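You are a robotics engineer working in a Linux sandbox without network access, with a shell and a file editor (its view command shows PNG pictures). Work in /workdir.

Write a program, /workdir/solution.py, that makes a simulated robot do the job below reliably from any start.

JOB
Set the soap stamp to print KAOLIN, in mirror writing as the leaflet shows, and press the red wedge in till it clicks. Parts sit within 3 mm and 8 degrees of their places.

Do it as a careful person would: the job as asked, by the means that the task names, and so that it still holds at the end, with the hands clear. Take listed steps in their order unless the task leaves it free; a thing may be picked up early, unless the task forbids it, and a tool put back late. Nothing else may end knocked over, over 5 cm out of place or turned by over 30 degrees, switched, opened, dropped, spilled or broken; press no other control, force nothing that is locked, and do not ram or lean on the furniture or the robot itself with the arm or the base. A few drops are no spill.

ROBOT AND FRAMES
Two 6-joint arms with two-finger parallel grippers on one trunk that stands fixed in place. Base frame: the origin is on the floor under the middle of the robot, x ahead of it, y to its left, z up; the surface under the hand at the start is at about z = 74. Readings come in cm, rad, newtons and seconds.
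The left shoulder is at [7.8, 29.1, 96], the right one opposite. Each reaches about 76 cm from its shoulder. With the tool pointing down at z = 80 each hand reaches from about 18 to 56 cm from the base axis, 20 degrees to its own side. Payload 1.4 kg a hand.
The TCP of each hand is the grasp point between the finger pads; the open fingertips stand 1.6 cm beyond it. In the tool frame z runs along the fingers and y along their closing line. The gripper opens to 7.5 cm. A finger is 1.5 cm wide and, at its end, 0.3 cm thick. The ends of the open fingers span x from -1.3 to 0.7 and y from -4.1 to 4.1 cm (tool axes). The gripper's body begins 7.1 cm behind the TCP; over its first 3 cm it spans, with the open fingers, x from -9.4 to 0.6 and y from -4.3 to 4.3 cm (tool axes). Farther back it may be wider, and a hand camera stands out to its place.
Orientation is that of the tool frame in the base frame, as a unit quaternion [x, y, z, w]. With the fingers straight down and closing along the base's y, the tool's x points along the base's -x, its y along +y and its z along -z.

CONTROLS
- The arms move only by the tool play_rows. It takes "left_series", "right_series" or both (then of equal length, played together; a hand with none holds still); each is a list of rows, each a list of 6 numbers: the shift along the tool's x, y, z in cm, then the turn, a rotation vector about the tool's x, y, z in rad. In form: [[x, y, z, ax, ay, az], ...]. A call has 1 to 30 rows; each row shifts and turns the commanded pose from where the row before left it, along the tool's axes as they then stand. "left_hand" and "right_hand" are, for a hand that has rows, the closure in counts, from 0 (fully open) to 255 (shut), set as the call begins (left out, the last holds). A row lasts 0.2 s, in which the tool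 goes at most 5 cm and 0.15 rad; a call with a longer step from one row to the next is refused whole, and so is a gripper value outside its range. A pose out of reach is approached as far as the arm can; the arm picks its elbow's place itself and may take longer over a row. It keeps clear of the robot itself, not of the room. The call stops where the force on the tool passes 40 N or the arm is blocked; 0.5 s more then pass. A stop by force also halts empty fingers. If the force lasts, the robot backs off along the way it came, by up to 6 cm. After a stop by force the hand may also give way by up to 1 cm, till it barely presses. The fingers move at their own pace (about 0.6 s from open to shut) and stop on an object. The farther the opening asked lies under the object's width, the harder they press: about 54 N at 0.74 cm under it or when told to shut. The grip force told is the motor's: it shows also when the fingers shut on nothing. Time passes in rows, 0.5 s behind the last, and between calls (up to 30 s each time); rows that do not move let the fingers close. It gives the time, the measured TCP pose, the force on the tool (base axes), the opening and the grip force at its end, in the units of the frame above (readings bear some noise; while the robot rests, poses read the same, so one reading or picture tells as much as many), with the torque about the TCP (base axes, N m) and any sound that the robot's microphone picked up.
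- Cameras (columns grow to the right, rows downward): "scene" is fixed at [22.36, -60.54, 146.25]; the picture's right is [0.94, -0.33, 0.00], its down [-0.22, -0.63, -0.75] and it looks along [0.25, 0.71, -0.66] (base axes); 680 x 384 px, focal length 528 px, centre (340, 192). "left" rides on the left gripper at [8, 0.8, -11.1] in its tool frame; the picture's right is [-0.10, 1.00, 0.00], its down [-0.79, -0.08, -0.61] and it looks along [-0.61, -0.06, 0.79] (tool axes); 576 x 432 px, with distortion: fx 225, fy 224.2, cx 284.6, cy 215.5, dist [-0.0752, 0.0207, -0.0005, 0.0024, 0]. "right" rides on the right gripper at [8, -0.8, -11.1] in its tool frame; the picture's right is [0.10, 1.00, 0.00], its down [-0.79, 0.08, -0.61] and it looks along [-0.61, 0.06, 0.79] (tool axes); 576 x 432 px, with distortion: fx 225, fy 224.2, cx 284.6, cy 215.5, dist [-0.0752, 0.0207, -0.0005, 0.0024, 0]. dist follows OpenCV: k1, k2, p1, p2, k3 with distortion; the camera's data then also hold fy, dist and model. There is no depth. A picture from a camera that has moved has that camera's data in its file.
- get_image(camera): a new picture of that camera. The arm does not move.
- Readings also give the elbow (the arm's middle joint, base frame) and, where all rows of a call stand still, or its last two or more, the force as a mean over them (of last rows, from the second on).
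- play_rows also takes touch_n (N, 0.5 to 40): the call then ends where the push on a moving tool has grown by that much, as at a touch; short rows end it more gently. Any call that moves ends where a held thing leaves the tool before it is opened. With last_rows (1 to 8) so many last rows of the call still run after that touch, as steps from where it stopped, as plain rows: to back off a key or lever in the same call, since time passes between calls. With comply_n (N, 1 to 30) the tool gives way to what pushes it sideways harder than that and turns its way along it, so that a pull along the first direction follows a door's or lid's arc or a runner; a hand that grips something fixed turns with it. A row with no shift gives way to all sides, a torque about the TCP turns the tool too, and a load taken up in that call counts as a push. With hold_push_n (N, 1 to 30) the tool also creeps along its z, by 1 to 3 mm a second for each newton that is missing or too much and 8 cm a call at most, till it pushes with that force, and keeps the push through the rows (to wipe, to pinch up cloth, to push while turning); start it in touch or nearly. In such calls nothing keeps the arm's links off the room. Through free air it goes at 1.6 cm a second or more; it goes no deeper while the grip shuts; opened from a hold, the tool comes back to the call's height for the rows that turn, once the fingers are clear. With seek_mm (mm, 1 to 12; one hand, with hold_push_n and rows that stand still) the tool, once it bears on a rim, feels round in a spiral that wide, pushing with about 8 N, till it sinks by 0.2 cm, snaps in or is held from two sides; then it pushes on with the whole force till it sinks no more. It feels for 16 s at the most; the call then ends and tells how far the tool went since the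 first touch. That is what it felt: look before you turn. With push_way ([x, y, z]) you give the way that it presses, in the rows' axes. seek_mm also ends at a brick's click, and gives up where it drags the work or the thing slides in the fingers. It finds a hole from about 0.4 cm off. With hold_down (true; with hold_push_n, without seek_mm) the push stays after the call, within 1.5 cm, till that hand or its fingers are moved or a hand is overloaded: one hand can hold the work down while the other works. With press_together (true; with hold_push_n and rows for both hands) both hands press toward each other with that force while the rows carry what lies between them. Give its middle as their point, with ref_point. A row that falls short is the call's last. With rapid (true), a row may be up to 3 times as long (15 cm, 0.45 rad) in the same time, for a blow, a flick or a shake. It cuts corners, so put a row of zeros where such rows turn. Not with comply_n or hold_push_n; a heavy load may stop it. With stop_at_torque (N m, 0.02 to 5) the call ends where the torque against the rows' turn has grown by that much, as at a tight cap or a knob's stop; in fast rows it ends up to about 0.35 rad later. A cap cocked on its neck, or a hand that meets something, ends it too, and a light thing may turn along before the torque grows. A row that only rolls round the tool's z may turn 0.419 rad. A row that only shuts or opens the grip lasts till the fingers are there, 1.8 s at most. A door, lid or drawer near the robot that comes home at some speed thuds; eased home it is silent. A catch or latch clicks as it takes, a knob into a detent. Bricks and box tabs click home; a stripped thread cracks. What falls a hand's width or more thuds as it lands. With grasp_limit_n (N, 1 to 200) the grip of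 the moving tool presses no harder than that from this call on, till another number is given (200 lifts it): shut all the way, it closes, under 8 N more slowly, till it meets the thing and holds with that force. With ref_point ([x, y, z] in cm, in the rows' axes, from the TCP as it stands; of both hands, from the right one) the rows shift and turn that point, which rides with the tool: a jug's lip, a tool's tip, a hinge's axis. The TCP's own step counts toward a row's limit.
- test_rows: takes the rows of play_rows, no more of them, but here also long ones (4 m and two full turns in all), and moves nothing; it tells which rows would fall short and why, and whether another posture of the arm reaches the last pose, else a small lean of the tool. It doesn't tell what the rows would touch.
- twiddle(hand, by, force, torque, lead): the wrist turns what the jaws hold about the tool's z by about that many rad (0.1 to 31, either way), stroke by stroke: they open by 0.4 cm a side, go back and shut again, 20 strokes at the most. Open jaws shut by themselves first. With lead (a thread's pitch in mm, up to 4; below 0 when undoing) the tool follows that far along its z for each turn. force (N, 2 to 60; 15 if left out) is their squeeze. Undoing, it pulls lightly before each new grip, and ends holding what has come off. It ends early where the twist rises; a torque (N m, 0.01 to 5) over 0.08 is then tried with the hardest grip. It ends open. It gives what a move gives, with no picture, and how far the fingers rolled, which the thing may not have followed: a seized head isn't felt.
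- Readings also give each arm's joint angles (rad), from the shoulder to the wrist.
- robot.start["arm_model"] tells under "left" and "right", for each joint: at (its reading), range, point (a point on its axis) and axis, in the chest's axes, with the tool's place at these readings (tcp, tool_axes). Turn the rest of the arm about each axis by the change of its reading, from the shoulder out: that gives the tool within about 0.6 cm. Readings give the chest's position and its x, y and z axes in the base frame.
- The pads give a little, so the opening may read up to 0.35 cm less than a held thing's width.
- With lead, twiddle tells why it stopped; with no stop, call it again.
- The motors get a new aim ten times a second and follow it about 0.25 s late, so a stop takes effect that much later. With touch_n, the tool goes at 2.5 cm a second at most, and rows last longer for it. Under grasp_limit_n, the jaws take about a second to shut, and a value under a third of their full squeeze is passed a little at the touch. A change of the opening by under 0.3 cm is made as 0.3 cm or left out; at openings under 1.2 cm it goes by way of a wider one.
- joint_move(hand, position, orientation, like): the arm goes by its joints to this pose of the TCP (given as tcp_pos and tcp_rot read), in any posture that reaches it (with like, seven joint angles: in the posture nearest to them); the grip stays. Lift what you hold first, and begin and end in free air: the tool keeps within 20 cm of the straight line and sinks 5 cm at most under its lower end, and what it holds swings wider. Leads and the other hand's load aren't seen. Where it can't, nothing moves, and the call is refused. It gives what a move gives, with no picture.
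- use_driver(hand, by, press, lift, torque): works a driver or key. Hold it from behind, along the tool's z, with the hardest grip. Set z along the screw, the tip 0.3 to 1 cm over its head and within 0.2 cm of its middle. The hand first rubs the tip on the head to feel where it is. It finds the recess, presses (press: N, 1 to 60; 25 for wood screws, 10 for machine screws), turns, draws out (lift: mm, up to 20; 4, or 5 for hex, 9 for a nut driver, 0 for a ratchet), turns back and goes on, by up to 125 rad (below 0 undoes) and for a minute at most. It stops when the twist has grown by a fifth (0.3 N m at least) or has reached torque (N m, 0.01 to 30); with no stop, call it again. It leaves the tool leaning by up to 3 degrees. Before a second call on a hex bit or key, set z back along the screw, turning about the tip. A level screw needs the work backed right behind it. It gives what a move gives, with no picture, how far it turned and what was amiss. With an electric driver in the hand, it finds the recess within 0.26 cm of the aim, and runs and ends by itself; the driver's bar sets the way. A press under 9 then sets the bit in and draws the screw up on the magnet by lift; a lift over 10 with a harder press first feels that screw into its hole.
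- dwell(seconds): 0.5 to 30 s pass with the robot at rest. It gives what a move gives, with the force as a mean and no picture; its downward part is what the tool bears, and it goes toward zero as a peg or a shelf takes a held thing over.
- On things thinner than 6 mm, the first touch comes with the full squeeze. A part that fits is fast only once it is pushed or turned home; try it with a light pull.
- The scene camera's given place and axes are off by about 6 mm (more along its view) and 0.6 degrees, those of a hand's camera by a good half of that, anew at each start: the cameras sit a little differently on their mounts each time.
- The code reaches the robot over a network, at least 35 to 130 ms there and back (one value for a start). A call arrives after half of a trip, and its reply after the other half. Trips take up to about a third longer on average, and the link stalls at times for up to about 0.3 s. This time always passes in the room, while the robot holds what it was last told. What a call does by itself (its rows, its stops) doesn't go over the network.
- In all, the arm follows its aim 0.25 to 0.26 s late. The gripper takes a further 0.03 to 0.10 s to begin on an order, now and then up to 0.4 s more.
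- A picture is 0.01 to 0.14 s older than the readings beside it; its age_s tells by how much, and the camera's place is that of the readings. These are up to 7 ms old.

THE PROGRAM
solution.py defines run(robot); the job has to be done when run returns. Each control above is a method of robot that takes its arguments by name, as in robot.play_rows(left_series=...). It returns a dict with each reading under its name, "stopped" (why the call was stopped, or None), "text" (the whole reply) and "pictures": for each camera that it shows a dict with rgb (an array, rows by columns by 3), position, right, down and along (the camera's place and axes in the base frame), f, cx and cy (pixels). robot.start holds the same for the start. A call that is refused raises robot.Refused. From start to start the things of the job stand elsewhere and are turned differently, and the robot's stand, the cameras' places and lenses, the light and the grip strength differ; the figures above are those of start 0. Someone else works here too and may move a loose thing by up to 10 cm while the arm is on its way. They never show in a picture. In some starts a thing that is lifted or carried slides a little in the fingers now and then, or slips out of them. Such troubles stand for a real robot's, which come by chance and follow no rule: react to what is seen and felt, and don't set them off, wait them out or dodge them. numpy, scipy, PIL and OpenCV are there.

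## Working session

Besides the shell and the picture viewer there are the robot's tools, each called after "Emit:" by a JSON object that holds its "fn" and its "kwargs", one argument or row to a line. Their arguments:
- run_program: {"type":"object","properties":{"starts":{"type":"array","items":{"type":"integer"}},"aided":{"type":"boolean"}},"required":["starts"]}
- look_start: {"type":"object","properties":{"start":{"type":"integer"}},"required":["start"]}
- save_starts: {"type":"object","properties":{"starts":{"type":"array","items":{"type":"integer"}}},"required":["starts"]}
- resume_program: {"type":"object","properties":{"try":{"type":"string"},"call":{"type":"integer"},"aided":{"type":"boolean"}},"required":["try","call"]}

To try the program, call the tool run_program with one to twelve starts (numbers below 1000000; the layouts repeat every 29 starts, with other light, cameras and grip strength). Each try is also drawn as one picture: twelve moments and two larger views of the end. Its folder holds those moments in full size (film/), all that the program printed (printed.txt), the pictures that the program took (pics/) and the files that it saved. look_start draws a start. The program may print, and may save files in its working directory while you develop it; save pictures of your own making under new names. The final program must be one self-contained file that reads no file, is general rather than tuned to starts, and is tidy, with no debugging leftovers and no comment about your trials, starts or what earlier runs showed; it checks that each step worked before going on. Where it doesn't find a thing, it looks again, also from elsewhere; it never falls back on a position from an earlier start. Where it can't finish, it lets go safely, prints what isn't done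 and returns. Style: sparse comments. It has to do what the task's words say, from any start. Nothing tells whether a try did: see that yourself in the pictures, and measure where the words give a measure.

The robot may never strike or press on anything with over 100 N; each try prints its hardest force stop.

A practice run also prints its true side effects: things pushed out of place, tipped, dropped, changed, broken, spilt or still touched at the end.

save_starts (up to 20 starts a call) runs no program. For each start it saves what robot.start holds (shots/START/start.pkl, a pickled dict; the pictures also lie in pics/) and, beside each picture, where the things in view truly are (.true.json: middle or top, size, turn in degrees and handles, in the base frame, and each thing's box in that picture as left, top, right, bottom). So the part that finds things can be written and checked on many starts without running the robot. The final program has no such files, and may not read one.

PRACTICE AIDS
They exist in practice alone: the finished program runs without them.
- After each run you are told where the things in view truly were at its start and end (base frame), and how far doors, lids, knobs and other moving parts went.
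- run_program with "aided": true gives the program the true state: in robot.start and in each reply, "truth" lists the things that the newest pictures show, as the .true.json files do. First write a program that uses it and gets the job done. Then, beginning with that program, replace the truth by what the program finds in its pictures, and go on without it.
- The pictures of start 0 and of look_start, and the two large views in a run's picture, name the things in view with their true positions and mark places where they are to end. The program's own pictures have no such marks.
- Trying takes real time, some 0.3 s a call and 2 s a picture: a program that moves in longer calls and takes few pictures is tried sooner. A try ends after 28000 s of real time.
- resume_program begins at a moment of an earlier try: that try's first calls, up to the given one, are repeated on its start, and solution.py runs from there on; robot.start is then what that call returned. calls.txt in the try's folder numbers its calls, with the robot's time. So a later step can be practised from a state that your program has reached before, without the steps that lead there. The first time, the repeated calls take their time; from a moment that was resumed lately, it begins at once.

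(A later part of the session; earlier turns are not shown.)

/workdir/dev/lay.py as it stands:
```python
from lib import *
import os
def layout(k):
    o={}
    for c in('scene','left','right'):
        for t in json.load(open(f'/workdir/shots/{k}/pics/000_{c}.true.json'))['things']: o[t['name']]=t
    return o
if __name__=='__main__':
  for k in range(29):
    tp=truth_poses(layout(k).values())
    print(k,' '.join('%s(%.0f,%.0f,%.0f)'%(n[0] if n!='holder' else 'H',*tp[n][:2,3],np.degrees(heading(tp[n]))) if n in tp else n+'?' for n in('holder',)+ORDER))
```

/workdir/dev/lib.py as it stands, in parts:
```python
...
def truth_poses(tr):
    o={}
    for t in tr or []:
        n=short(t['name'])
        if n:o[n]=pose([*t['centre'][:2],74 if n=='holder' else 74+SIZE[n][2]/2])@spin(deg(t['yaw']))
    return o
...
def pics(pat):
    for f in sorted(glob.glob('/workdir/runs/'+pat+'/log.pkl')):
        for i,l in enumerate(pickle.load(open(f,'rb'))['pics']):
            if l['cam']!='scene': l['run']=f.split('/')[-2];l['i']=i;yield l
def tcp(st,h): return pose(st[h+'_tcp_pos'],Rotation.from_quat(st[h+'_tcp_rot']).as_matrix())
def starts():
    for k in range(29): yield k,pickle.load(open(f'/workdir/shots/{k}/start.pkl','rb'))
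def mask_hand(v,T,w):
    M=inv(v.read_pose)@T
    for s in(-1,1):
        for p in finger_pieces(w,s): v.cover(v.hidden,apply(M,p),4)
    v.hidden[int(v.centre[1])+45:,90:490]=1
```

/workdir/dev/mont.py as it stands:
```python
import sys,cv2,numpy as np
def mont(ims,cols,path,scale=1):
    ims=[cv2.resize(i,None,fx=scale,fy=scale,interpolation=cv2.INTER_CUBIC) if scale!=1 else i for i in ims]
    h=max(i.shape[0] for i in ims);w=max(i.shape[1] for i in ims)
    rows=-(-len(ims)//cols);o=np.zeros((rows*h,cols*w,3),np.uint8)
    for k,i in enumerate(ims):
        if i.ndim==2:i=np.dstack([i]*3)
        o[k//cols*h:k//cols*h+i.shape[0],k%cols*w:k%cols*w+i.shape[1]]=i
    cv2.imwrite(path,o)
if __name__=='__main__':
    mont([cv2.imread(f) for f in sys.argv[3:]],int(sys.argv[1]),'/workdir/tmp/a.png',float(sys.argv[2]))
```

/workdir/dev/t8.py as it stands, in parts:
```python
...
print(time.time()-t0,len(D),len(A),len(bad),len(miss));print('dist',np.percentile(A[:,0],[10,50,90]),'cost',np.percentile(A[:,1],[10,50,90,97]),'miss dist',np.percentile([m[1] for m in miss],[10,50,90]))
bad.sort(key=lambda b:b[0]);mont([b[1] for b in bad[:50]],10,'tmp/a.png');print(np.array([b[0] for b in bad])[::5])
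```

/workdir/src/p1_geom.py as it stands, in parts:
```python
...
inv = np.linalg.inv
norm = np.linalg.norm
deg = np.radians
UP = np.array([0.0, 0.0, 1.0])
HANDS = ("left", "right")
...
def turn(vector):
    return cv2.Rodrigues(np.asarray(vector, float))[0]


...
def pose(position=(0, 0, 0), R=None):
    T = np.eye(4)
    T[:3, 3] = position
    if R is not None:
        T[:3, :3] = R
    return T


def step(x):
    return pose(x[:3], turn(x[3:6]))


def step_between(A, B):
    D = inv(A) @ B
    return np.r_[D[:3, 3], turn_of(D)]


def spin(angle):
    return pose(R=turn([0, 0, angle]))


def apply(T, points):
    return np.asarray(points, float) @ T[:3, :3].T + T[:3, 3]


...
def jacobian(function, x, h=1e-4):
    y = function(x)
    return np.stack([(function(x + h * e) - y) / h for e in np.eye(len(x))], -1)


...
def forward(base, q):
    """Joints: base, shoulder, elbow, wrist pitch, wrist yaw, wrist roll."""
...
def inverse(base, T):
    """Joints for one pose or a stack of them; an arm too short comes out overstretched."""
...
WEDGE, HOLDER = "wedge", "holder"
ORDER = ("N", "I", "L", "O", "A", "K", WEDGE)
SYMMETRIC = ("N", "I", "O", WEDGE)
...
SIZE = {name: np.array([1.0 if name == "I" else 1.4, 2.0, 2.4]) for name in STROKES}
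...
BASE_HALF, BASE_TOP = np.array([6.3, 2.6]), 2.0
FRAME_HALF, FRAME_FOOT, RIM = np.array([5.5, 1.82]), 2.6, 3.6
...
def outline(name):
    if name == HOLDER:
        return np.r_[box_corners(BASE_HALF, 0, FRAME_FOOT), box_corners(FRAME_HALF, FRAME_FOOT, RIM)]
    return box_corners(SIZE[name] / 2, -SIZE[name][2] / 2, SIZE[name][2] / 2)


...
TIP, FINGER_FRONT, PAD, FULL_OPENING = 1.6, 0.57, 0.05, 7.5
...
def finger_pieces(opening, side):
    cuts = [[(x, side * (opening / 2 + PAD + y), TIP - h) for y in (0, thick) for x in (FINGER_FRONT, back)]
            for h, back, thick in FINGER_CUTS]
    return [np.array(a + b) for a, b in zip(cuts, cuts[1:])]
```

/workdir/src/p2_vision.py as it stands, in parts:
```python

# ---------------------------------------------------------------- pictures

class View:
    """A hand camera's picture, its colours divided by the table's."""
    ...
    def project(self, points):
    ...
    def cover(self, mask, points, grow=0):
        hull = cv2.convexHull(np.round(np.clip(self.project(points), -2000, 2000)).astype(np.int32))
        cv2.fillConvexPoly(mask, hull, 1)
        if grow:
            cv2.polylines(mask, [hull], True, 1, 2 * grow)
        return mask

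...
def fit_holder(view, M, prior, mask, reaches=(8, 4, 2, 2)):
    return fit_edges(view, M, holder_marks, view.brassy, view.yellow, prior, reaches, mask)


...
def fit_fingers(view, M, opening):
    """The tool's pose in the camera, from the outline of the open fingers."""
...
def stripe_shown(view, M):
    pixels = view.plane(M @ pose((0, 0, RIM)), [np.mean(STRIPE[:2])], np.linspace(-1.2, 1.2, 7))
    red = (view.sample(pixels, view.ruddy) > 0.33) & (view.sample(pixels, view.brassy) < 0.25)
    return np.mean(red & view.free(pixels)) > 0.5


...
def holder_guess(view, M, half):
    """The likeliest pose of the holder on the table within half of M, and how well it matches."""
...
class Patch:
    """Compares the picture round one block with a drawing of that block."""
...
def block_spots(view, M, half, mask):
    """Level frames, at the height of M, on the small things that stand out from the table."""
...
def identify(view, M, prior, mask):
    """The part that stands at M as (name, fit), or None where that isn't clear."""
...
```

```bash
cd /workdir && sed -i '/        self.drawn = drawn/d' src/p2_vision.py && sed -i 's/^BASE_HALF, BASE_TOP = .*/BASE_HALF = np.array([6.3, 2.6])/' src/p1_geom.py && cat > src/p3_world.py <<'E'


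# ---------------------------------------------------------------- what is known

TABLE, TABLE_Z = "table", 74.0


class Belief:
    """A joint Gaussian over named vectors."""

    def __init__(self):
        self.mean, self.covariance, self.index = np.zeros(0), np.zeros((0, 0)), {}

    def __getitem__(self, key):
        return self.mean[self.index[key]]

    def reset(self, key, spread, mean=0.0):
        if key not in self.index:
            self.index[key] = len(self.mean) + np.arange(len(spread))
            self.mean, self.covariance = (np.pad(a, (0, len(spread))) for a in (self.mean, self.covariance))
        self.loosen(key, spread, keep=0)
        self.mean[self.index[key]] = mean

    def loosen(self, key, spread, keep=1.0):
        i = self.index[key]
        self.mean[i] *= keep
        self.covariance[i] *= keep
        self.covariance[:, i] *= keep
        self.covariance[i, i] += np.square(spread)

    def update(self, keys, residual, noise, gate=26):
        """Pulls residual() toward zero, unless it is too far off to be believed."""
        i = np.concatenate([self.index[key] for key in keys])
        mean = self.mean[i]

        def residual_at(x):
            self.mean[i] = x
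            return residual()

        H, r = jacobian(residual_at, mean), residual_at(mean)
        S = H @ self.covariance[np.ix_(i, i)] @ H.T + noise
        if r @ np.linalg.solve(S, r) > gate:
            return False
        gain = self.covariance[:, i] @ H.T @ inv(S)
        self.mean -= gain @ r
        self.covariance -= gain @ S @ gain.T
        return True


@lru_cache(64)
def levers(q):
    """How far the hand's weight hangs out from each joint."""
    return -jacobian(lambda x: apply(forward(np.zeros(3), x), (-4, 0, -12)), np.array(q))[2]


# What lies between an arm's readings and its true pose: spread and mean.
ARM_ERRORS = {
    "zero": ([0.002, 0.003, 0.004, 0.022, 0.026, 0.04], [0, 0, 0.005, 0, 0, 0]),
    "sag": ([0, 1e-4, 5e-5, 7e-4, 22e-4, 0], [0, 2e-4, 0, 7e-4, 20e-4, 0]),
    "play": ([0.0015], [0.004]),
    "drift": ([0.001, 0.001, 0.001, 0.004, 0.004, 0.004], 0),
    "stand": ([0.3, 0.3, 0.3, 0.008, 0.008, 0.008], 0),
    "mount": ([0.35, 0.35, 0.35, 0.003, 0.003, 0.003], 0),
    "range": ([0.013, 0.01], [0.013, -0.012]),
}


class Limb:
    """One arm's readings, and the true poses that follow from them."""

    def __init__(self, hand, start, belief):
        self.hand, self.belief = hand, belief
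        self.keys = [(hand, kind) for kind in ARM_ERRORS]
        for key, (spread, mean) in zip(self.keys, ARM_ERRORS.values()):
            belief.reset(key, spread, mean)
        model = start["arm_model"][hand]
        self.base = np.r_[model["point"][0][:2], model["point"][1][2]] + start["chest position"]
        self.sense = 0
        self.finger_fits = 0
        self.read(start)
        self.mount = inv(self.read_pose) @ View(start["pictures"][hand]).read_pose
        self.last_look = self.joints

    def read(self, reply):
        self.read_pose = pose(reply[f"{self.hand}_tcp_pos"],
                              Rotation.from_quat(reply[f"{self.hand}_tcp_rot"]).as_matrix())
        self.joints = inverse(self.base, self.read_pose)
        self.opening = reply[f"{self.hand}_gripper_width"]

    def error(self, kind):
        return self.belief[self.hand, kind]

    def slack(self, q, sense):
        """True joints less read joints; sense is the way the base joint last turned."""
        slack = self.error("zero") + self.error("drift") + self.error("sag") * levers(tuple(q))
        slack[0] -= self.error("play")[0] * sense
        return slack

    def stand(self):
        return pose(self.base) @ step(self.error("stand")) @ pose(-self.base)

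    def tool(self, q=None, sense=None):
        q, sense = (self.joints, self.sense) if q is None else (q, sense)
        return self.stand() @ forward(self.base, q + self.slack(q, sense))

    def camera(self, q=None, sense=None):
        return self.tool(q, sense) @ self.lens()

    def lens(self):
        return self.mount @ step(self.error("mount"))

    def joints_for(self, T, sense=0):
        """The readings at which the tool truly has this pose, or these poses close to each other."""
        q = inverse(self.base, inv(self.stand()) @ T)
        return q - self.slack(q.reshape(-1, 6)[-1], sense)

    def begin_look(self, view):
        self.joints = inverse(self.base, view.read_pose @ inv(self.mount))
        keep = 0.85 * np.exp(-norm(self.joints - self.last_look) / 0.5)
        self.belief.loosen((self.hand, "drift"), np.multiply(ARM_ERRORS["drift"][0], np.sqrt(1 - keep ** 2)), keep)
        self.belief.loosen((self.hand, "zero"), np.multiply(ARM_ERRORS["zero"][0], 0.03))
        self.last_look = self.joints

    def see_fingers(self, view):
        fit = fit_fingers(view, inv(self.lens()), self.opening)
        if fit.cost < 0.2:
            self.finger_fits += self.belief.update(
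                [(self.hand, "mount")], lambda: step_between(fit.pose, inv(self.lens()))[:3], 0.07 ** 2 * np.eye(3))

    def hide_hand(self, view):
        for side in (-1, 1):
            for piece in finger_pieces(self.opening, side):
                view.cover(view.hidden, apply(inv(self.lens()), piece), 3)
        row, column = int(view.centre[1] + 0.2 * view.focal[1]), int(view.centre[0])
        view.hidden[row:, column - 200:column + 200] = 1


def resting(name, M):
    """M set flat on the table, on the face that it is nearest to lying on."""
    axis = 2 if name == HOLDER else abs(M[2, :3]).argmax()
    up = M[:3, axis] * np.sign(M[2, axis])
    R = Rotation.align_vectors([UP], [up])[0].as_matrix() @ M[:3, :3]
    return pose((*M[:2, 3], TABLE_Z + (0 if name == HOLDER else SIZE[name][axis] / 2)), R)


def flipped_like(name, M, like):
    return M @ spin(np.pi) if name in SYMMETRIC and np.trace(M[:3, :2].T @ like[:3, :2]) < 0 else M


@dataclass
class Part:
    parent: str
    anchor: np.ndarray
    seen_from: float = np.inf


ON_TABLE = np.array([3, 3, 0.01, 0.003, 0.003, 0.3])
IN_HAND = np.array([0.15, 0.02, 0.15, 0.015, 0.03, 0.01])
SLID = np.array([0.3, 0.02, 0.4, 0.03, 0.2, 0.02])
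NUDGED = np.array([0.15, 0.15, 0, 0, 0, 0.02])
FIT_NOISE = (np.array([0.025, 0.025, 0.02, 0.02, 0.02, 0.014]), np.array([0.03, 0.02, 0.03, 0.01, 0.005, 0.005]))
BLOCK_PRIOR = np.diag(np.array([1, 1, 1, 0.07, 0.07, 0.5]) ** -2.0)
HOLDER_PRIOR = np.diag(np.array([1, 1, 1, 0.07, 0.07, 0.2]) ** -2.0)
HELD_PRIOR = np.diag(np.array([0.4, 0.4, 0.4, 0.1, 0.1, 0.1]) ** -2.0)
WORK_AREA = (np.array([47.0, 8.0]), np.array([28.0, 42.0]))


class World:
    """Where the parts and the hands truly are, from all pictures so far."""

    def __init__(self, start):
        self.belief = Belief()
        self.limbs = {hand: Limb(hand, start, self.belief) for hand in HANDS}
        self.parts, self.last_place = {}, {}
        self.spots = []
        self.clutter = Clutter()

    def put(self, name, parent, anchor, spread):
        self.parts[name] = Part(parent, anchor, self.parts[name].seen_from if name in self.parts else np.inf)
        self.belief.reset(name, spread)

    def forget(self, name):
        self.last_place[name] = self.place(name)[:2, 3]
        del self.parts[name]

    def on(self, parent):
        return [name for name, part in self.parts.items() if part.parent == parent and name != HOLDER]

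    def local(self, name):
        x, anchor = self.belief[name], self.parts[name].anchor
        return pose(anchor[:3, 3] + x[:3], turn(x[3:]) @ anchor[:3, :3])

    def place(self, name):
        parent = self.parts[name].parent
        if parent == TABLE:
            return self.local(name)
        return (self.place(HOLDER) if parent == HOLDER else self.limbs[parent].tool()) @ self.local(name)

    def expected(self, limb, name):
        return inv(limb.camera()) @ self.place(name)

    def weigh(self, limb, name, fit):
        kind = int(name == HOLDER)
        ray = np.r_[inv(fit.pose)[:3, 3] - kind * RIM * UP, 0, 0, 0]
        noise = inv(fit.information) + np.outer(ray, ray) * 0.016 ** 2 + np.diag(FIT_NOISE[kind] ** 2)

        def residual():
            M = flipped_like(name, self.expected(limb, name), fit.pose)
            return step_between(fit.pose, M) - fit.offset - limb.error("range")[kind] * ray

        keys = limb.keys + [name] + [HOLDER] * (self.parts[name].parent == HOLDER)
        return self.belief.update(keys, residual, noise)

    def note(self, limb, name, fit):
        """Takes in a part seen on the table; a far sighting doesn't overrule a nearer one."""
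        distance, known = norm(fit.pose[:3, 3]), self.parts.get(name)
        if known and known.parent != TABLE:
            return False
        if not (known and self.weigh(limb, name, fit)):
            M = resting(name, limb.camera() @ fit.pose)
            rivals = [other for other in self.on(TABLE) if norm(self.place(other)[:2, 3] - M[:2, 3]) < 1.3]
            rivals = set(rivals + [name] * bool(known))
            if distance > 30 and any(self.parts[other].seen_from < distance for other in rivals):
                return False
            for other in rivals:
                self.forget(other)
            self.put(name, TABLE, M, ON_TABLE)
            if not self.weigh(limb, name, fit):
                self.forget(name)
                return False
        self.parts[name].seen_from = min(self.parts[name].seen_from, distance)
        return True

    def covered(self, view, limb, names, grow=2):
        mask = view.hidden.copy()
        for name in names:
            corners = apply(self.expected(limb, name), outline(name))
            if corners[:, 2].min() > 2:
                view.cover(mask, corners, grow)
        return mask

    def see_held(self, view, limb, name):
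        for spread in (0, SLID):
            self.belief.loosen(name, spread)
            M = self.expected(limb, name)
            fit = Patch(view, name, M, margin=12, mask=np.zeros_like(view.hidden)).fit(name, M, HELD_PRIOR, 10)
            if fit.cost < 0.25 and self.weigh(limb, name, fit):
                return True
        return False

    def see_holder(self, view, limb, search):
        mask = self.covered(view, limb, self.on(HOLDER) + self.on(TABLE))
        if HOLDER in self.parts:
            M = self.expected(limb, HOLDER)
            if norm(M[:3, 3]) < 50 and view.free(view.project(apply(M, outline(HOLDER))), mask).sum() > 4:
                fit = fit_holder(view, M, HOLDER_PRIOR, mask)
                if fit.cost < 0.3 and self.weigh(limb, HOLDER, fit):
                    return True
                if fit.cost < 0.15 and search:
                    self.belief.loosen(HOLDER, 3 * NUDGED)
                    if self.weigh(limb, HOLDER, fit):
                        return True
        if not search:
            return False
        guess, score = holder_guess(view, inv(limb.camera()) @ pose((*WORK_AREA[0], TABLE_Z)), WORK_AREA[1])
        if score < (0.35 if self.on(HOLDER) else 0.6):
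            return False
        fit = fit_holder(view, guess, HOLDER_PRIOR, view.hidden)
        return fit.cost < 0.3 and stripe_shown(view, fit.pose) and self.note(limb, HOLDER, fit)

    def see_blocks(self, view, limb, middle, half):
        mask = self.covered(view, limb, [HOLDER] * (HOLDER in self.parts) + self.on(HOLDER))
        camera = limb.camera()

        def plain(xy):
            """Whether a block there would show well."""
            M = pose((*xy, TABLE_Z + 1.2))
            pixels = view.project(apply(inv(camera) @ M, outline(WEDGE)))
            away = camera[:3, 3] - M[:3, 3]
            return (norm(away) < 46 and away[2] > np.sin(deg(36)) * norm(away) and view.free(pixels, mask).all()
                    and np.all(abs(xy - middle) < half))

        level = inv(camera) @ pose((*middle, TABLE_Z + 1.2))
        spots = [(camera @ M)[:2, 3] for M in block_spots(view, level, half, mask)]
        due = [self.place(name)[:2, 3] for name in self.on(TABLE)]
        due = [xy for xy in due if plain(xy) and all(norm(xy - spot) > 1.5 for spot in spots)]
        self.spots = [xy for xy in self.spots if not plain(xy) and all(norm(xy - spot) > 2 for spot in spots)]
        seen = set()
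        for xy in filter(plain, spots + due):
            found = identify(view, inv(camera) @ pose((*xy, TABLE_Z + 1.2)), BLOCK_PRIOR, mask)
            if found and found[0] not in seen and self.note(limb, *found):
                seen.add(found[0])
        known = [self.place(name)[:2, 3] for name in self.on(TABLE)]
        self.spots = [xy for xy in self.spots + spots if all(norm(xy - other) > 2 for other in known)]
        return seen

    def observe(self, hand, picture, area=None, holder_wanted=False):
        """Takes in a picture and tells which parts it showed; area is where to look for loose blocks."""
        limb, view = self.limbs[hand], View(picture)
        limb.begin_look(view)
        if limb.opening > FULL_OPENING - 0.3 and limb.finger_fits < 4:
            limb.see_fingers(view)
        limb.hide_hand(view)
        seen = {name for name in self.on(hand) if self.see_held(view, limb, name)}
        view.hidden = self.covered(view, limb, self.on(hand), 3)
        if self.see_holder(view, limb, holder_wanted or HOLDER not in self.parts):
            seen.add(HOLDER)
        if area is not None:
            seen |= self.see_blocks(view, limb, *area)
            parts = self.covered(view, limb, seen - set(self.on(hand)), 4) > view.hidden
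            self.clutter.add(view, limb, parts)
        self.view = view
        return seen


class Clutter:
    """How high other things may stand: a place is free where the table was seen through it."""

    ORIGIN, SHAPE = np.array([10.0, -60.0, TABLE_Z]), (80, 135, 36)
    UNSEEN, LOW = 18.0, 3.0

    def __init__(self):
        self.cells = np.moveaxis(np.indices(self.SHAPE[:2]), 0, -1) + self.ORIGIN[:2]
        self.heights = self.UNSEEN + np.maximum(self.cells[..., 0] - 68, 0)
        self.waiting, self.distances = [], None

    def add(self, view, limb, parts):
        table = ((abs(cv2.blur(view.brassy, (5, 5))) < 0.17) & (abs(cv2.blur(view.ruddy, (5, 5))) < 0.13)
                 & (view.image[..., 1] > 0.3) & (view.hidden == 0))
        table = cv2.morphologyEx(table.astype(np.uint8), cv2.MORPH_OPEN, np.ones((5, 5)))
        _, labels, stats, _ = cv2.connectedComponentsWithStats(table)
        table = (table > 0) & (stats[labels, cv2.CC_STAT_AREA] > 5000)
        blocked = cv2.dilate((~(table | parts)).astype(np.uint8), np.ones((5, 5)))
        self.waiting.append((view, blocked, limb, limb.joints, limb.sense))

    def carve(self):
        """Done as late as can be, when the cameras' poses are known best."""
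        for view, blocked, limb, q, sense in self.waiting:
            camera = inv(limb.camera(q, sense))
            for height in range(0, 30, 2):
                points = apply(camera, np.dstack([self.cells, np.full(self.SHAPE[:2], TABLE_Z + height)]))
                free = view.free(view.project(points), blocked) & (points[..., 2] > 0.45 * norm(points, axis=-1))
                self.heights[free] = np.minimum(self.heights[free], height)
            self.distances = None
        self.waiting = []
        if self.distances is None:
            tall = (self.heights > self.LOW + 1) & (self.cells[..., 0] > 24)
            self.distances = ndimage.distance_transform_edt(
                np.arange(self.SHAPE[2]) > np.where(tall, self.heights, -1)[..., None])

    def distance(self, points):
        self.carve()
        return ndimage.map_coordinates(self.distances, np.moveaxis(points - self.ORIGIN, -1, 0), order=1, mode="nearest")

    def bare(self, xy, radius):
        self.carve()
        return self.heights[norm(self.cells - xy, axis=-1) < radius].max() == 0
E
cat > dev/w1.py <<'E'
from lib import *
run=sys.argv[1];k=int(run.split('start')[1]);N=int(sys.argv[2]) if len(sys.argv)>2 else 99
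st=pickle.load(open(f'shots/{k}/start.pkl','rb'));w=World(st);tp={}
from lay import layout
tp=truth_poses(layout(k).values())
def rep():
    o=[]
    for n in w.parts:
        if n in tp:
            d=step_between(flipped_like(n,tp[n],w.place(n)),w.place(n));e=w.place(n)[:2,3]-tp[n][:2,3];o.append('%s %.1f %.1f %.0f'%(n[0],*e,np.degrees(d[5])))
    return ' | '.join(o)
for h in HANDS:print(h,''.join(sorted(n[0] for n in w.observe(h,st['pictures'][h],WORK_AREA))),rep())
for l in pics(run):
    if sys.argv[3:] and l['tag'] not in('survey','park'):continue
    if l['i']>=N:break
    h=l['cam'];L=w.limbs[h];L.read(l['state']);L.sense=np.clip((inverse(L.base,l['cmd'][h])-L.joints)[0]/.008,-1,1)
    t=time.time();s=w.observe(h,l['pic'],WORK_AREA)
    tp.update(truth_poses(l['truth']))
    if l['i']%4==0 or sys.argv[3:]:print(h[0],l['tag'][:8],'%.1fs'%(time.time()-t),''.join(sorted(n[0] for n in s)),len(w.spots),rep())
for h in HANDS:print(h,{kk:w.limbs[h].error(kk).round(4) for kk in ARM_ERRORS if kk!='drift'})
w.clutter.carve()
im=cv2.applyColorMap(np.clip(w.clutter.heights*12,0,255).astype(np.uint8),cv2.COLORMAP_JET)
im=cv2.resize(im,None,fx=6,fy=6,interpolation=cv2.INTER_NEAREST)
for n,t in layout(k).items():
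    c=t['centre'];cv2.circle(im,(int((c[1]+60.5)*6),int((c[0]-9.5)*6)),int(t['size'][0]*3),(255,255,255),1)
for c in w.spots:cv2.drawMarker(im,(int((c[1]+60.5)*6),int((c[0]-9.5)*6)),(255,0,255),0,10)
cv2.imwrite('tmp/a.png',im[::-1,::-1])
E
python3 dev/w1.py 009_start7 99 s
```

```text
left AIKNTw I 1.3 -0.0 4 | N 1.0 0.4 5 | K 1.0 0.1 3 | T -0.1 0.7 3 | A -0.2 0.9 4 | w -0.4 0.7 3
right KN I -0.3 0.1 1 | N -0.5 0.3 2 | K -0.4 0.1 2 | T -0.6 0.4 0 | A -0.7 0.4 1 | w -0.7 0.4 1
l park 0.2s w 23 I -0.4 0.2 1 | N -0.5 0.3 2 | K -0.4 0.2 2 | T -0.6 0.4 0 | A -0.7 0.4 1 | w -0.7 0.4 1
l survey 0.8s AKNTw 27 I -0.2 0.2 1 | N -0.3 0.3 2 | K -0.2 0.2 1 | T -0.4 0.4 1 | A -0.5 0.4 1 | w -0.5 0.4 2
l survey 0.8s AEIKLNh 34 I -0.0 0.4 1 | N -0.2 0.4 1 | K -0.1 0.3 1 | T -0.3 0.4 0 | A -0.3 0.3 1 | w -0.3 0.3 1 | h -0.4 0.4 1 | L -0.2 0.6 1 | E -0.2 0.5 0
l survey 1.2s AEKLNO 34 I 0.0 0.4 1 | N -0.1 0.5 1 | K -0.0 0.4 0 | T -0.2 0.4 0 | A -0.2 0.4 1 | w -0.2 0.4 1 | h -0.3 0.5 1 | L -0.1 0.7 1 | E -0.1 0.6 1 | O -0.4 0.6 1
l survey 0.6s ELNOh 37 I 0.0 0.4 1 | N -0.0 0.4 1 | K 0.0 0.3 0 | T -0.1 0.4 0 | A -0.1 0.4 1 | w -0.1 0.4 1 | h -0.2 0.4 1 | L -0.0 0.5 1 | E -0.0 0.5 0 | O -0.2 0.5 1
l survey 0.7s ELOh 35 I 0.0 0.3 1 | N -0.0 0.4 1 | K 0.0 0.3 0 | T -0.1 0.4 0 | A -0.1 0.4 1 | w -0.1 0.4 1 | h -0.1 0.4 1 | L -0.0 0.5 1 | E -0.0 0.4 -0 | O -0.2 0.5 1
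r park 0.0s  37 I 0.0 0.3 1 | N -0.0 0.4 1 | K 0.0 0.3 0 | T -0.1 0.4 0 | A -0.1 0.4 1 | w -0.1 0.4 1 | h -0.1 0.4 1 | L -0.0 0.5 1 | E -0.0 0.4 -0 | O -0.2 0.5 1
r survey 0.4s KN 39 I -0.0 0.3 1 | N -0.1 0.3 1 | K -0.0 0.3 0 | T -0.1 0.4 0 | A -0.1 0.4 1 | w -0.2 0.4 1 | h -0.2 0.4 1 | L -0.1 0.5 1 | E -0.1 0.4 -0 | O -0.2 0.5 1
r survey 0.6s EKLNh 47 I 0.1 0.4 1 | N 0.1 0.4 1 | K 0.1 0.4 0 | T -0.0 0.5 0 | A -0.0 0.5 1 | w -0.1 0.5 1 | h -0.1 0.5 1 | L 0.1 0.6 1 | E 0.1 0.5 0 | O -0.1 0.6 1
r survey 0.8s EKLN 45 I -0.0 0.2 1 | N -0.0 0.2 1 | K -0.0 0.2 -0 | T -0.0 0.3 0 | A -0.0 0.3 1 | w -0.1 0.3 1 | h -0.1 0.3 1 | L -0.0 0.3 1 | E -0.0 0.3 -0 | O -0.1 0.4 1
r survey 0.7s AELNThw 48 I 0.1 0.3 1 | N 0.0 0.3 1 | K 0.1 0.2 -0 | T 0.0 0.4 -0 | A 0.1 0.4 1 | w -0.0 0.4 2 | h 0.0 0.3 1 | L 0.1 0.3 1 | E 0.1 0.3 -0 | O 0.0 0.5 1
r survey 0.3s Lh 49 I 0.1 0.3 1 | N 0.0 0.3 1 | K 0.1 0.2 -0 | T 0.0 0.4 -0 | A 0.1 0.3 1 | w -0.0 0.4 2 | h -0.0 0.3 1 | L 0.1 0.3 1 | E 0.1 0.3 -0 | O 0.0 0.5 1
left {'zero': array([-0.   , -0.   ,  0.005, -0.008, -0.023,  0.046]), 'sag': array([ 0.   ,  0.   , -0.   ,  0.   ,  0.002,  0.   ]), 'play': array([0.004]), 'stand': array([-0.111, -0.046, -0.015,  0.001, -0.005, -0.005]), 'mount': array([ 0.005, -0.062,  0.054, -0.001, -0.   ,  0.   ]), 'range': array([ 0.006, -0.021])}
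right {'zero': array([ 0.   , -0.001,  0.004, -0.002,  0.019,  0.056]), 'sag': array([ 0.   ,  0.   , -0.   ,  0.001,  0.002,  0.   ]), 'play': array([0.004]), 'stand': array([ 0.125,  0.039, -0.023,  0.007, -0.005,  0.005]), 'mount': array([-0.336, -0.124, -0.124, -0.   , -0.001, -0.   ]), 'range': array([ 0.001, -0.022])}
```

View /workdir/tmp/a.png

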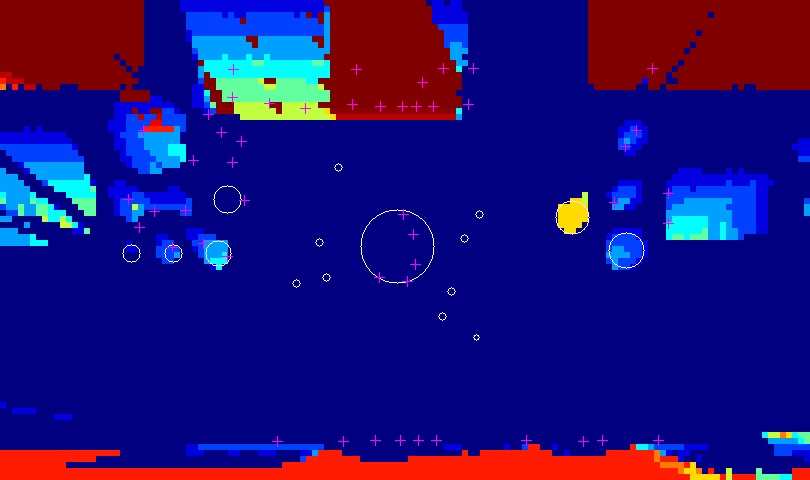

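```bash
cd /workdir && cat > dev/w2.py <<'E'
from lib import *
o=[]
class Lb: joints=0;sense=0
for l in pics(sys.argv[1]):
    if l['tag'] not in('survey','park'):continue
    v=View(l['pic']);mask_hand(v,tcp(l['state'],l['cam']),l['state'][l['cam']+'_gripper_width']);c=Clutter();c.add(v,Lb,np.zeros(v.shape,bool))
    im=l['pic']['rgb'][...,::-1].copy();b=c.waiting[0][1]==0;im[b,1]=255;o.append(im)
    print(l['cam'],((l['pic']['rgb'][100,100]+2)/v.image[100,100]).round())
mont(o[:6],3,'tmp/a.png',.8)
E
python3 dev/w2.py 009_start7
```

```text
left [151. 132.  96.]
left [156. 136.  99.]
left [158. 137.  99.]
left [149. 130.  94.]
left [148. 129.  93.]
left [145. 126.  92.]
right [171. 147. 106.]
right [148. 126.  90.]
right [154. 131.  93.]
right [151. 129.  92.]
right [149. 127.  90.]
right [170. 146. 105.]
```

View /workdir/tmp/a.png

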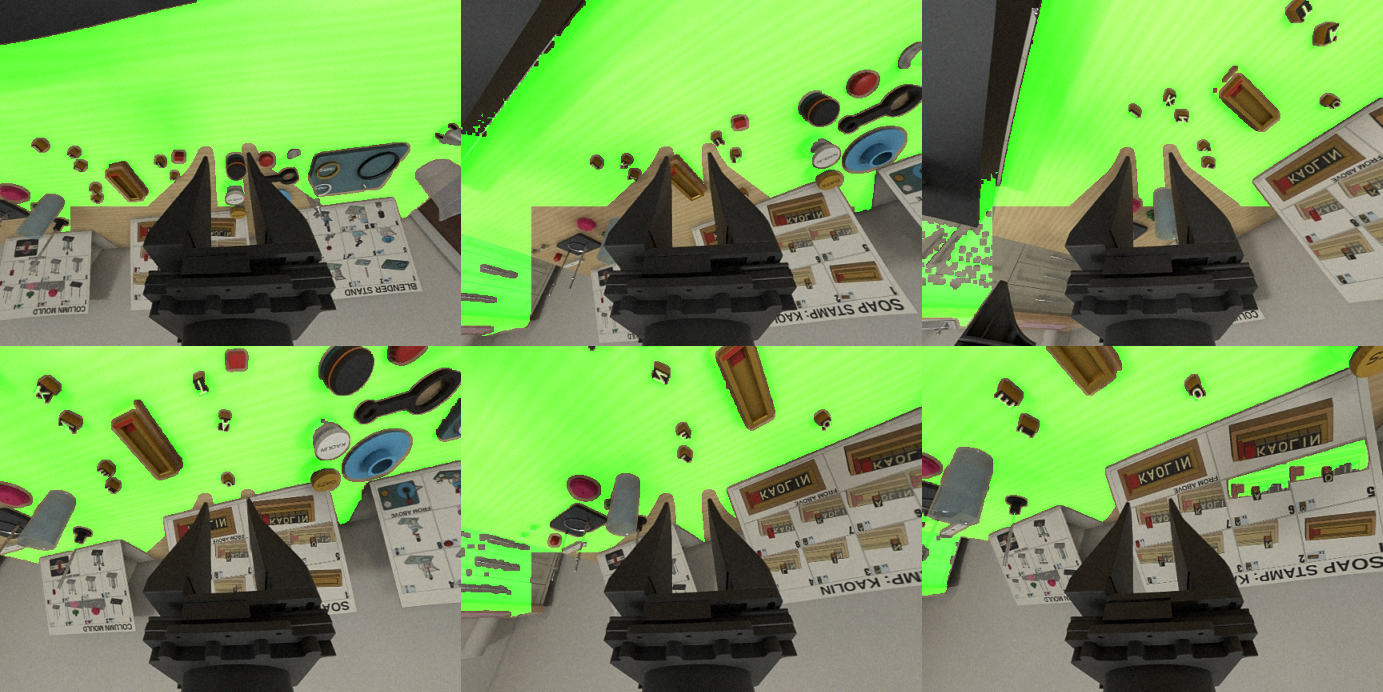

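```bash
cd /workdir && cat > dev/w3.py <<'E'
from lay import *
for k,st in starts():
    L=layout(k);tp=truth_poses(L.values());o=[]
    tube=L['mould tube']['centre'] if 'mould tube' in L else None
    if tube is None: print(k,'?');continue
    e=np.array(tube[:2])-(53.3,-26)
    P=np.array([tp[n][:2,3] for n in tp if n in ORDER]);H=np.array([apply(tp[HOLDER],(x,0,0))[:2] for x in(-4,4)])
    d=lambda c:(norm(P-c-e,axis=1).min().round(),norm(H-c-e,axis=1).min().round())
    A=np.array([tp[n][:2,3] for n in tp if n!=HOLDER]);dd=norm(A[:,None]-A,axis=2)+99*np.eye(len(A))
    hb=min(norm(np.maximum(abs(apply(inv(tp[HOLDER]),(*p,74))[:2])-BASE_HALF,0)) for p in P)
    v=View(st['pictures']['left']);b=cv2.blur(v.brassy,(5,5))[20:150,100:476];r=cv2.blur(v.ruddy,(5,5))[20:150,100:476];m=(abs(b)<.2)&(abs(r)<.13)&(v.image[20:150,100:476,1]>.5)
    print(k,e,'tube %d %d post %d %d batt %d %d jar %d %d'%(*d((53.3,-26)),*d((47.3,47.5)),*d((47.3,33)),*d((56.3,31.5))),'leaf %.0f'%(70+e[0]-max(P[:,0].max(),H[:,0].max())),'pair %.1f hold %.1f'%(dd.min(),hb),np.percentile(b[m],[2,98]),np.percentile(r[m],[2,98]))
E
python3 dev/w3.py
```

```text
0 [0. 0.] tube 15 38 post 23 44 batt 9 31 jar 11 35 leaf 8 pair 3.6 hold 9.2 [-0.063  0.062] [-0.026  0.056]
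1 [ 0. -5.] tube 22 38 post 19 38 batt 7 25 jar 15 30 leaf 8 pair 4.1 hold 10.1 [-0.053  0.077] [-0.022  0.052]
2 [0. 0.] tube 11 25 post 37 49 batt 23 35 jar 21 38 leaf 8 pair 4.5 hold 4.8 [-0.055  0.055] [-0.023  0.039]
3 [ 5. 15.] tube 18 31 post 30 45 batt 16 32 jar 17 34 leaf 12 pair 5.0 hold 4.8 [-0.18   0.051] [-0.083  0.016]
4 [5. 0.] tube 20 32 post 32 40 batt 18 26 jar 17 26 leaf 12 pair 5.3 hold 4.4 [-0.188  0.049] [-0.076  0.029]
5 [0. 5.] tube 13 38 post 21 30 batt 7 17 jar 7 12 leaf 11 pair 4.4 hold 6.6 [-0.052  0.05 ] [-0.024  0.034]
6 [0. 5.] tube 9 25 post 26 43 batt 16 28 jar 19 29 leaf 9 pair 4.3 hold 4.3 [-0.052  0.052] [-0.019  0.034]
7 [0. 5.] tube 16 29 post 28 44 batt 14 30 jar 17 28 leaf 8 pair 4.3 hold 6.4 [-0.045  0.033] [-0.021  0.025]
8 [5. 0.] tube 17 32 post 26 39 batt 13 24 jar 9 26 leaf 15 pair 5.1 hold 6.1 [-0.195  0.051] [-0.09   0.023]
9 [0. 5.] tube 17 25 post 30 43 batt 16 29 jar 13 30 leaf 7 pair 3.8 hold 4.4 [-0.051  0.047] [-0.022  0.034]
10 [ 0. 15.] tube 20 19 post 24 63 batt 12 49 jar 15 50 leaf 15 pair 4.0 hold 6.2 [-0.176  0.041] [-0.068  0.033]
11 [ 0. -5.] tube 8 32 post 46 34 batt 32 20 jar 32 18 leaf 15 pair 5.5 hold 3.5 [-0.051  0.071] [-0.021  0.041]
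12 [ 5. 15.] tube 25 10 post 30 58 batt 15 43 jar 14 40 leaf 12 pair 4.1 hold 5.9 [-0.053  0.034] [-0.023  0.025]
13 [ 0. -5.] tube 20 21 post 26 53 batt 13 39 jar 9 40 leaf 12 pair 6.7 hold 6.4 [-0.046  0.046] [-0.022  0.016]
14 [ 5. -5.] tube 13 26 post 24 44 batt 12 30 jar 16 32 leaf 15 pair 6.0 hold 3.6 [-0.19   0.049] [-0.077  0.035]
15 [0. 5.] tube 13 31 post 17 44 batt 6 30 jar 15 31 leaf 9 pair 6.0 hold 4.1 [-0.05   0.053] [-0.028  0.032]
16 [5. 0.] tube 24 23 post 29 63 batt 14 49 jar 16 51 leaf 5 pair 4.4 hold 9.0 [-0.197  0.037] [-0.085  0.029]
17 [0. 0.] tube 25 21 post 36 59 batt 24 45 jar 22 46 leaf 11 pair 4.3 hold 6.1 [-0.05   0.044] [-0.02   0.028]
18 [ 0. 15.] tube 10 36 post 35 39 batt 22 25 jar 27 26 leaf 10 pair 5.0 hold 3.7 [-0.055  0.036] [-0.021  0.028]
19 [ 0. 10.] tube 6 16 post 34 53 batt 20 39 jar 17 36 leaf 9 pair 4.1 hold 6.2 [-0.041  0.03 ] [-0.021  0.024]
20 [0. 5.] tube 19 42 post 29 36 batt 18 24 jar 10 31 leaf 8 pair 5.6 hold 6.4 [-0.05   0.054] [-0.024  0.073]
21 [ 0. 10.] tube 17 25 post 24 42 batt 14 27 jar 22 28 leaf 11 pair 4.4 hold 2.9 [-0.04   0.027] [-0.022  0.02 ]
22 [0. 0.] tube 11 47 post 36 30 batt 24 20 jar 18 27 leaf 8 pair 3.9 hold 15.1 [-0.058  0.055] [-0.021  0.086]
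23 [ 0. -5.] tube 13 28 post 27 39 batt 13 25 jar 15 26 leaf 7 pair 4.8 hold 5.5 [-0.057  0.046] [-0.025  0.035]
24 [5. 5.] tube 17 33 post 23 33 batt 12 18 jar 9 18 leaf 8 pair 5.7 hold 6.3 [-0.179  0.052] [-0.081  0.029]
25 [0. 0.] tube 13 43 post 25 40 batt 12 29 jar 18 36 leaf 11 pair 4.7 hold 7.8 [-0.058  0.064] [-0.025  0.074]
26 [0. 5.] tube 9 37 post 38 34 batt 24 20 jar 25 18 leaf 11 pair 5.0 hold 4.7 [-0.051  0.054] [-0.021  0.038]
27 [ 5. 10.] tube 9 30 post 26 39 batt 13 25 jar 9 26 leaf 5 pair 6.5 hold 5.1 [-0.195  0.044] [-0.082  0.035]
28 [0. 5.] tube 26 31 post 30 44 batt 20 30 jar 22 35 leaf 14 pair 6.7 hold 3.3 [-0.055  0.06 ] [-0.023  0.049]
```

```bash
cd /workdir && python3 - <<'E'
s=open('src/p3_world.py').read()
i=s.index('class Clutter:')
s=s[:i]+'''class Clutter:
    """How high other things may stand: a place is free where the table was seen through it."""

    ORIGIN, SHAPE = np.array([10.0, -60.0, TABLE_Z]), (80, 135, 36)
    UNSEEN, LOW, EDGE = 18.0, 3.0, 23.0

    def __init__(self):
        self.cells = np.moveaxis(np.indices(self.SHAPE[:2]), 0, -1) + self.ORIGIN[:2]
        self.heights = self.UNSEEN + np.maximum(self.cells[..., 0] - 68, 0)
        self.waiting, self.distances = [], None

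    def add(self, view, limb, parts):
        brassy, ruddy = cv2.blur(view.brassy, (5, 5)), cv2.blur(view.ruddy, (5, 5))
        table = (brassy > -0.09) & (brassy < 0.15) & (ruddy > -0.05) & (ruddy < 0.12) & (view.image[..., 1] > 0.3)
        table = cv2.morphologyEx((table & (view.hidden == 0)).astype(np.uint8), cv2.MORPH_OPEN, np.ones((5, 5)))
        _, labels, stats, _ = cv2.connectedComponentsWithStats(table)
        table = (table > 0) & (stats[labels, cv2.CC_STAT_AREA] > 12000)
        blocked = cv2.dilate((~(table | parts)).astype(np.uint8), np.ones((3, 3)))
        self.waiting.append((view, blocked, limb, limb.joints, limb.sense))

    def carve(self):
        """Done as late as can be, when the cameras' poses are known best."""
        levels = np.arange(26)
        voxels = np.moveaxis(np.indices((*self.SHAPE[:2], len(levels))), 0, -1) + self.ORIGIN
        for view, blocked, limb, q, sense in self.waiting:
            camera = limb.camera(q, sense)
            points = apply(inv(camera), voxels)
            distance = norm(points, axis=-1)
            free = (view.free(view.project(points), blocked) & (points[..., 2] > 0.45 * distance)
                    & (camera[2, 3] - voxels[..., 2] > 0.45 * distance))
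            free = free[..., :-1] & free[..., 1:]
            self.heights = np.minimum(self.heights, np.where(free.any(-1), free.argmax(-1), np.inf))
        self.waiting = []
        tall = (self.heights > self.LOW) & (self.cells[..., 0] > self.EDGE)
        self.distances = ndimage.distance_transform_edt(
            np.arange(self.SHAPE[2]) > np.where(tall, self.heights - 1, -1)[..., None])

    def distance(self, points):
        if self.waiting:
            self.carve()
        return ndimage.map_coordinates(self.distances, np.moveaxis(points - self.ORIGIN, -1, 0),
                                       order=1, mode="nearest") - 0.5

    def bare_share(self, xy, inner, outer):
        if self.waiting:
            self.carve()
        away = norm(self.cells - xy, axis=-1)
        return np.mean(self.heights[(away >= inner) & (away < outer)] <= 1)
'''
s=s.replace('''    def expected(self, limb, name):''','''    def strays(self):
        """Small things on the open table that have no name yet."""
        spots = [xy for xy in self.spots if np.all(abs(xy - WORK_AREA[0]) < WORK_AREA[1] - (3, 0))
                 and self.clutter.distance(np.array([(*xy, TABLE_Z + 2)]))[0] > 1
                 and self.clutter.bare_share(xy, 2.5, 4) > 0.6]
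        if HOLDER in self.parts:
            holder = inv(self.place(HOLDER))
            spots = [xy for xy in spots if np.any(abs(apply(holder, (*xy, TABLE_Z))[:2]) > BASE_HALF + 0.5)]
        return spots

    def expected(self, limb, name):''')
s=s.replace("WORK_AREA = (np.array([47.0, 8.0]), np.array([28.0, 42.0]))","WORK_AREA = (np.array([48.0, 8.0]), np.array([29.0, 42.0]))")
open('src/p3_world.py','w').write(s)
E
sed -i 's/for c in w.spots:/for c in w.strays():/; s#cv2.imwrite(.tmp/a.png.,#cv2.imwrite("tmp/h%d.png"%k,#' dev/w1.py
for k in 1 4 7 20; do python3 dev/w1.py 009_start$k 99 s | tail -3 | head -1; done; python3 -c "
import sys;sys.path.insert(0,'dev');from lib import *
mont([cv2.imread('tmp/h%d.png'%k) for k in(1,4,7,20)],2,'tmp/a.png',.8)"
```

```text
r survey 0.6s AIN 54 h -0.5 -0.0 -0 | T -0.5 0.1 0 | w -0.5 0.0 2 | E -0.5 0.3 -1 | L -0.6 0.1 1 | I -0.7 0.1 1 | K -0.5 0.1 0 | A -0.6 0.1 0 | O -0.5 0.2 0 | N -0.7 0.2 0
r survey 0.3s EL 55 N -0.5 0.2 -0 | T -0.5 0.3 0 | A -0.6 0.2 0 | K -0.5 0.2 0 | h -0.7 0.4 -0 | O -0.5 0.2 1 | w -0.6 0.3 1 | I -0.5 0.2 0 | E -0.5 0.3 1 | L -0.5 0.3 0
r survey 0.3s Lh 51 I 0.1 0.3 1 | N 0.0 0.3 1 | K 0.1 0.2 -0 | T 0.0 0.4 -0 | A 0.1 0.3 1 | w -0.0 0.4 2 | h -0.0 0.3 1 | L 0.1 0.3 1 | E 0.1 0.3 -0 | O 0.0 0.4 1
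r survey 0.4s Iw 45 h 0.2 -0.3 -0 | O 0.1 -0.3 0 | N 0.1 -0.2 -0 | T 0.1 -0.4 0 | K 0.0 -0.2 -0 | A 0.0 -0.4 -1 | w -0.1 -0.3 1 | E -0.0 -0.4 -0 | L 0.1 -0.5 -1 | I -0.2 -0.5 -1
```

View /workdir/tmp/a.png

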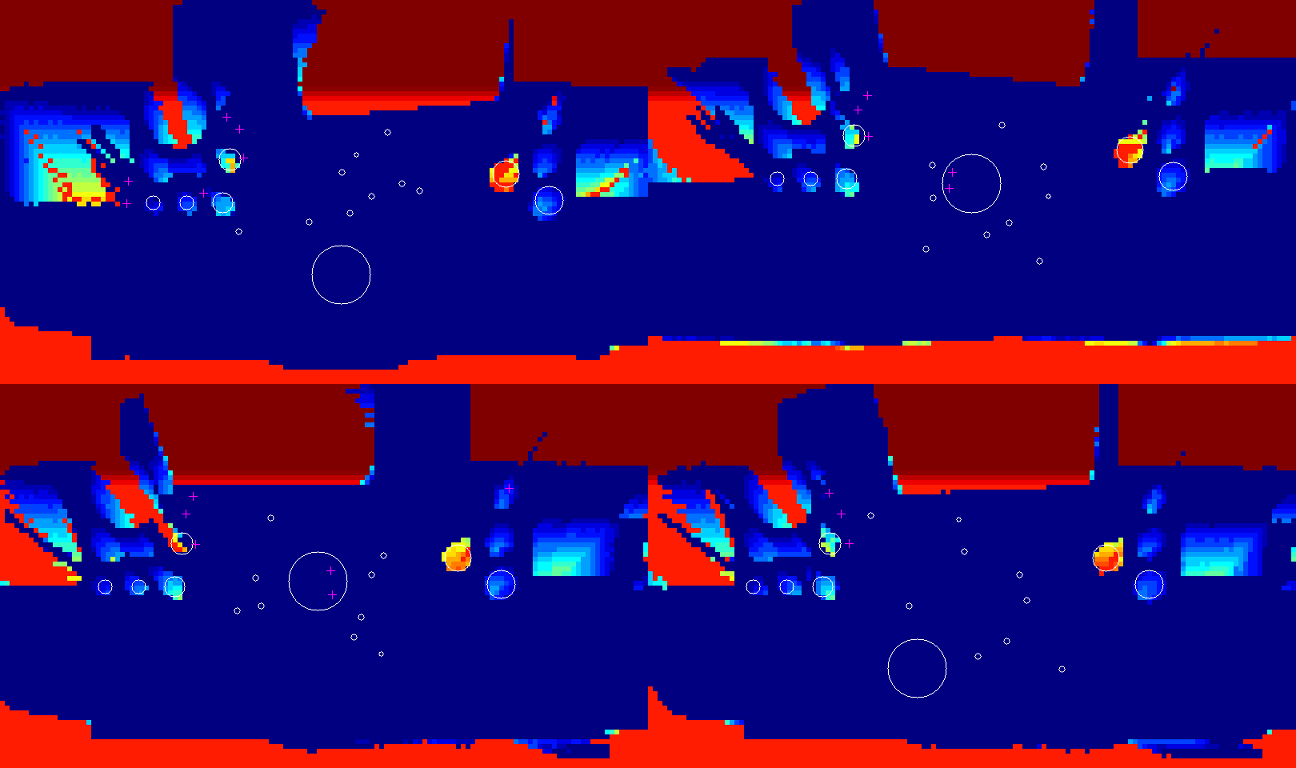

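```bash
cd /workdir && python3 - <<'E'
import sys;sys.path.insert(0,'dev');from lib import *
o=[]
for l in pics('009*'):
    t=[t for t in l['truth'] if t['name']=='stand post']
    if t and len(o)<6:
        v=View(l['pic']);u=v.project(apply(inv(v.read_pose),np.array(t[0]['centre']))).astype(int)
        if 0<u[0]<576 and 0<u[1]<300:
            im=np.pad(l['pic']['rgb'],((80,80),(80,80),(0,0)))[u[1]:u[1]+160,u[0]:u[0]+160,::-1];o.append(cv2.resize(im,(240,240)))
mont(o,6,'tmp/a.png')
E
```

```text
(no output)
```

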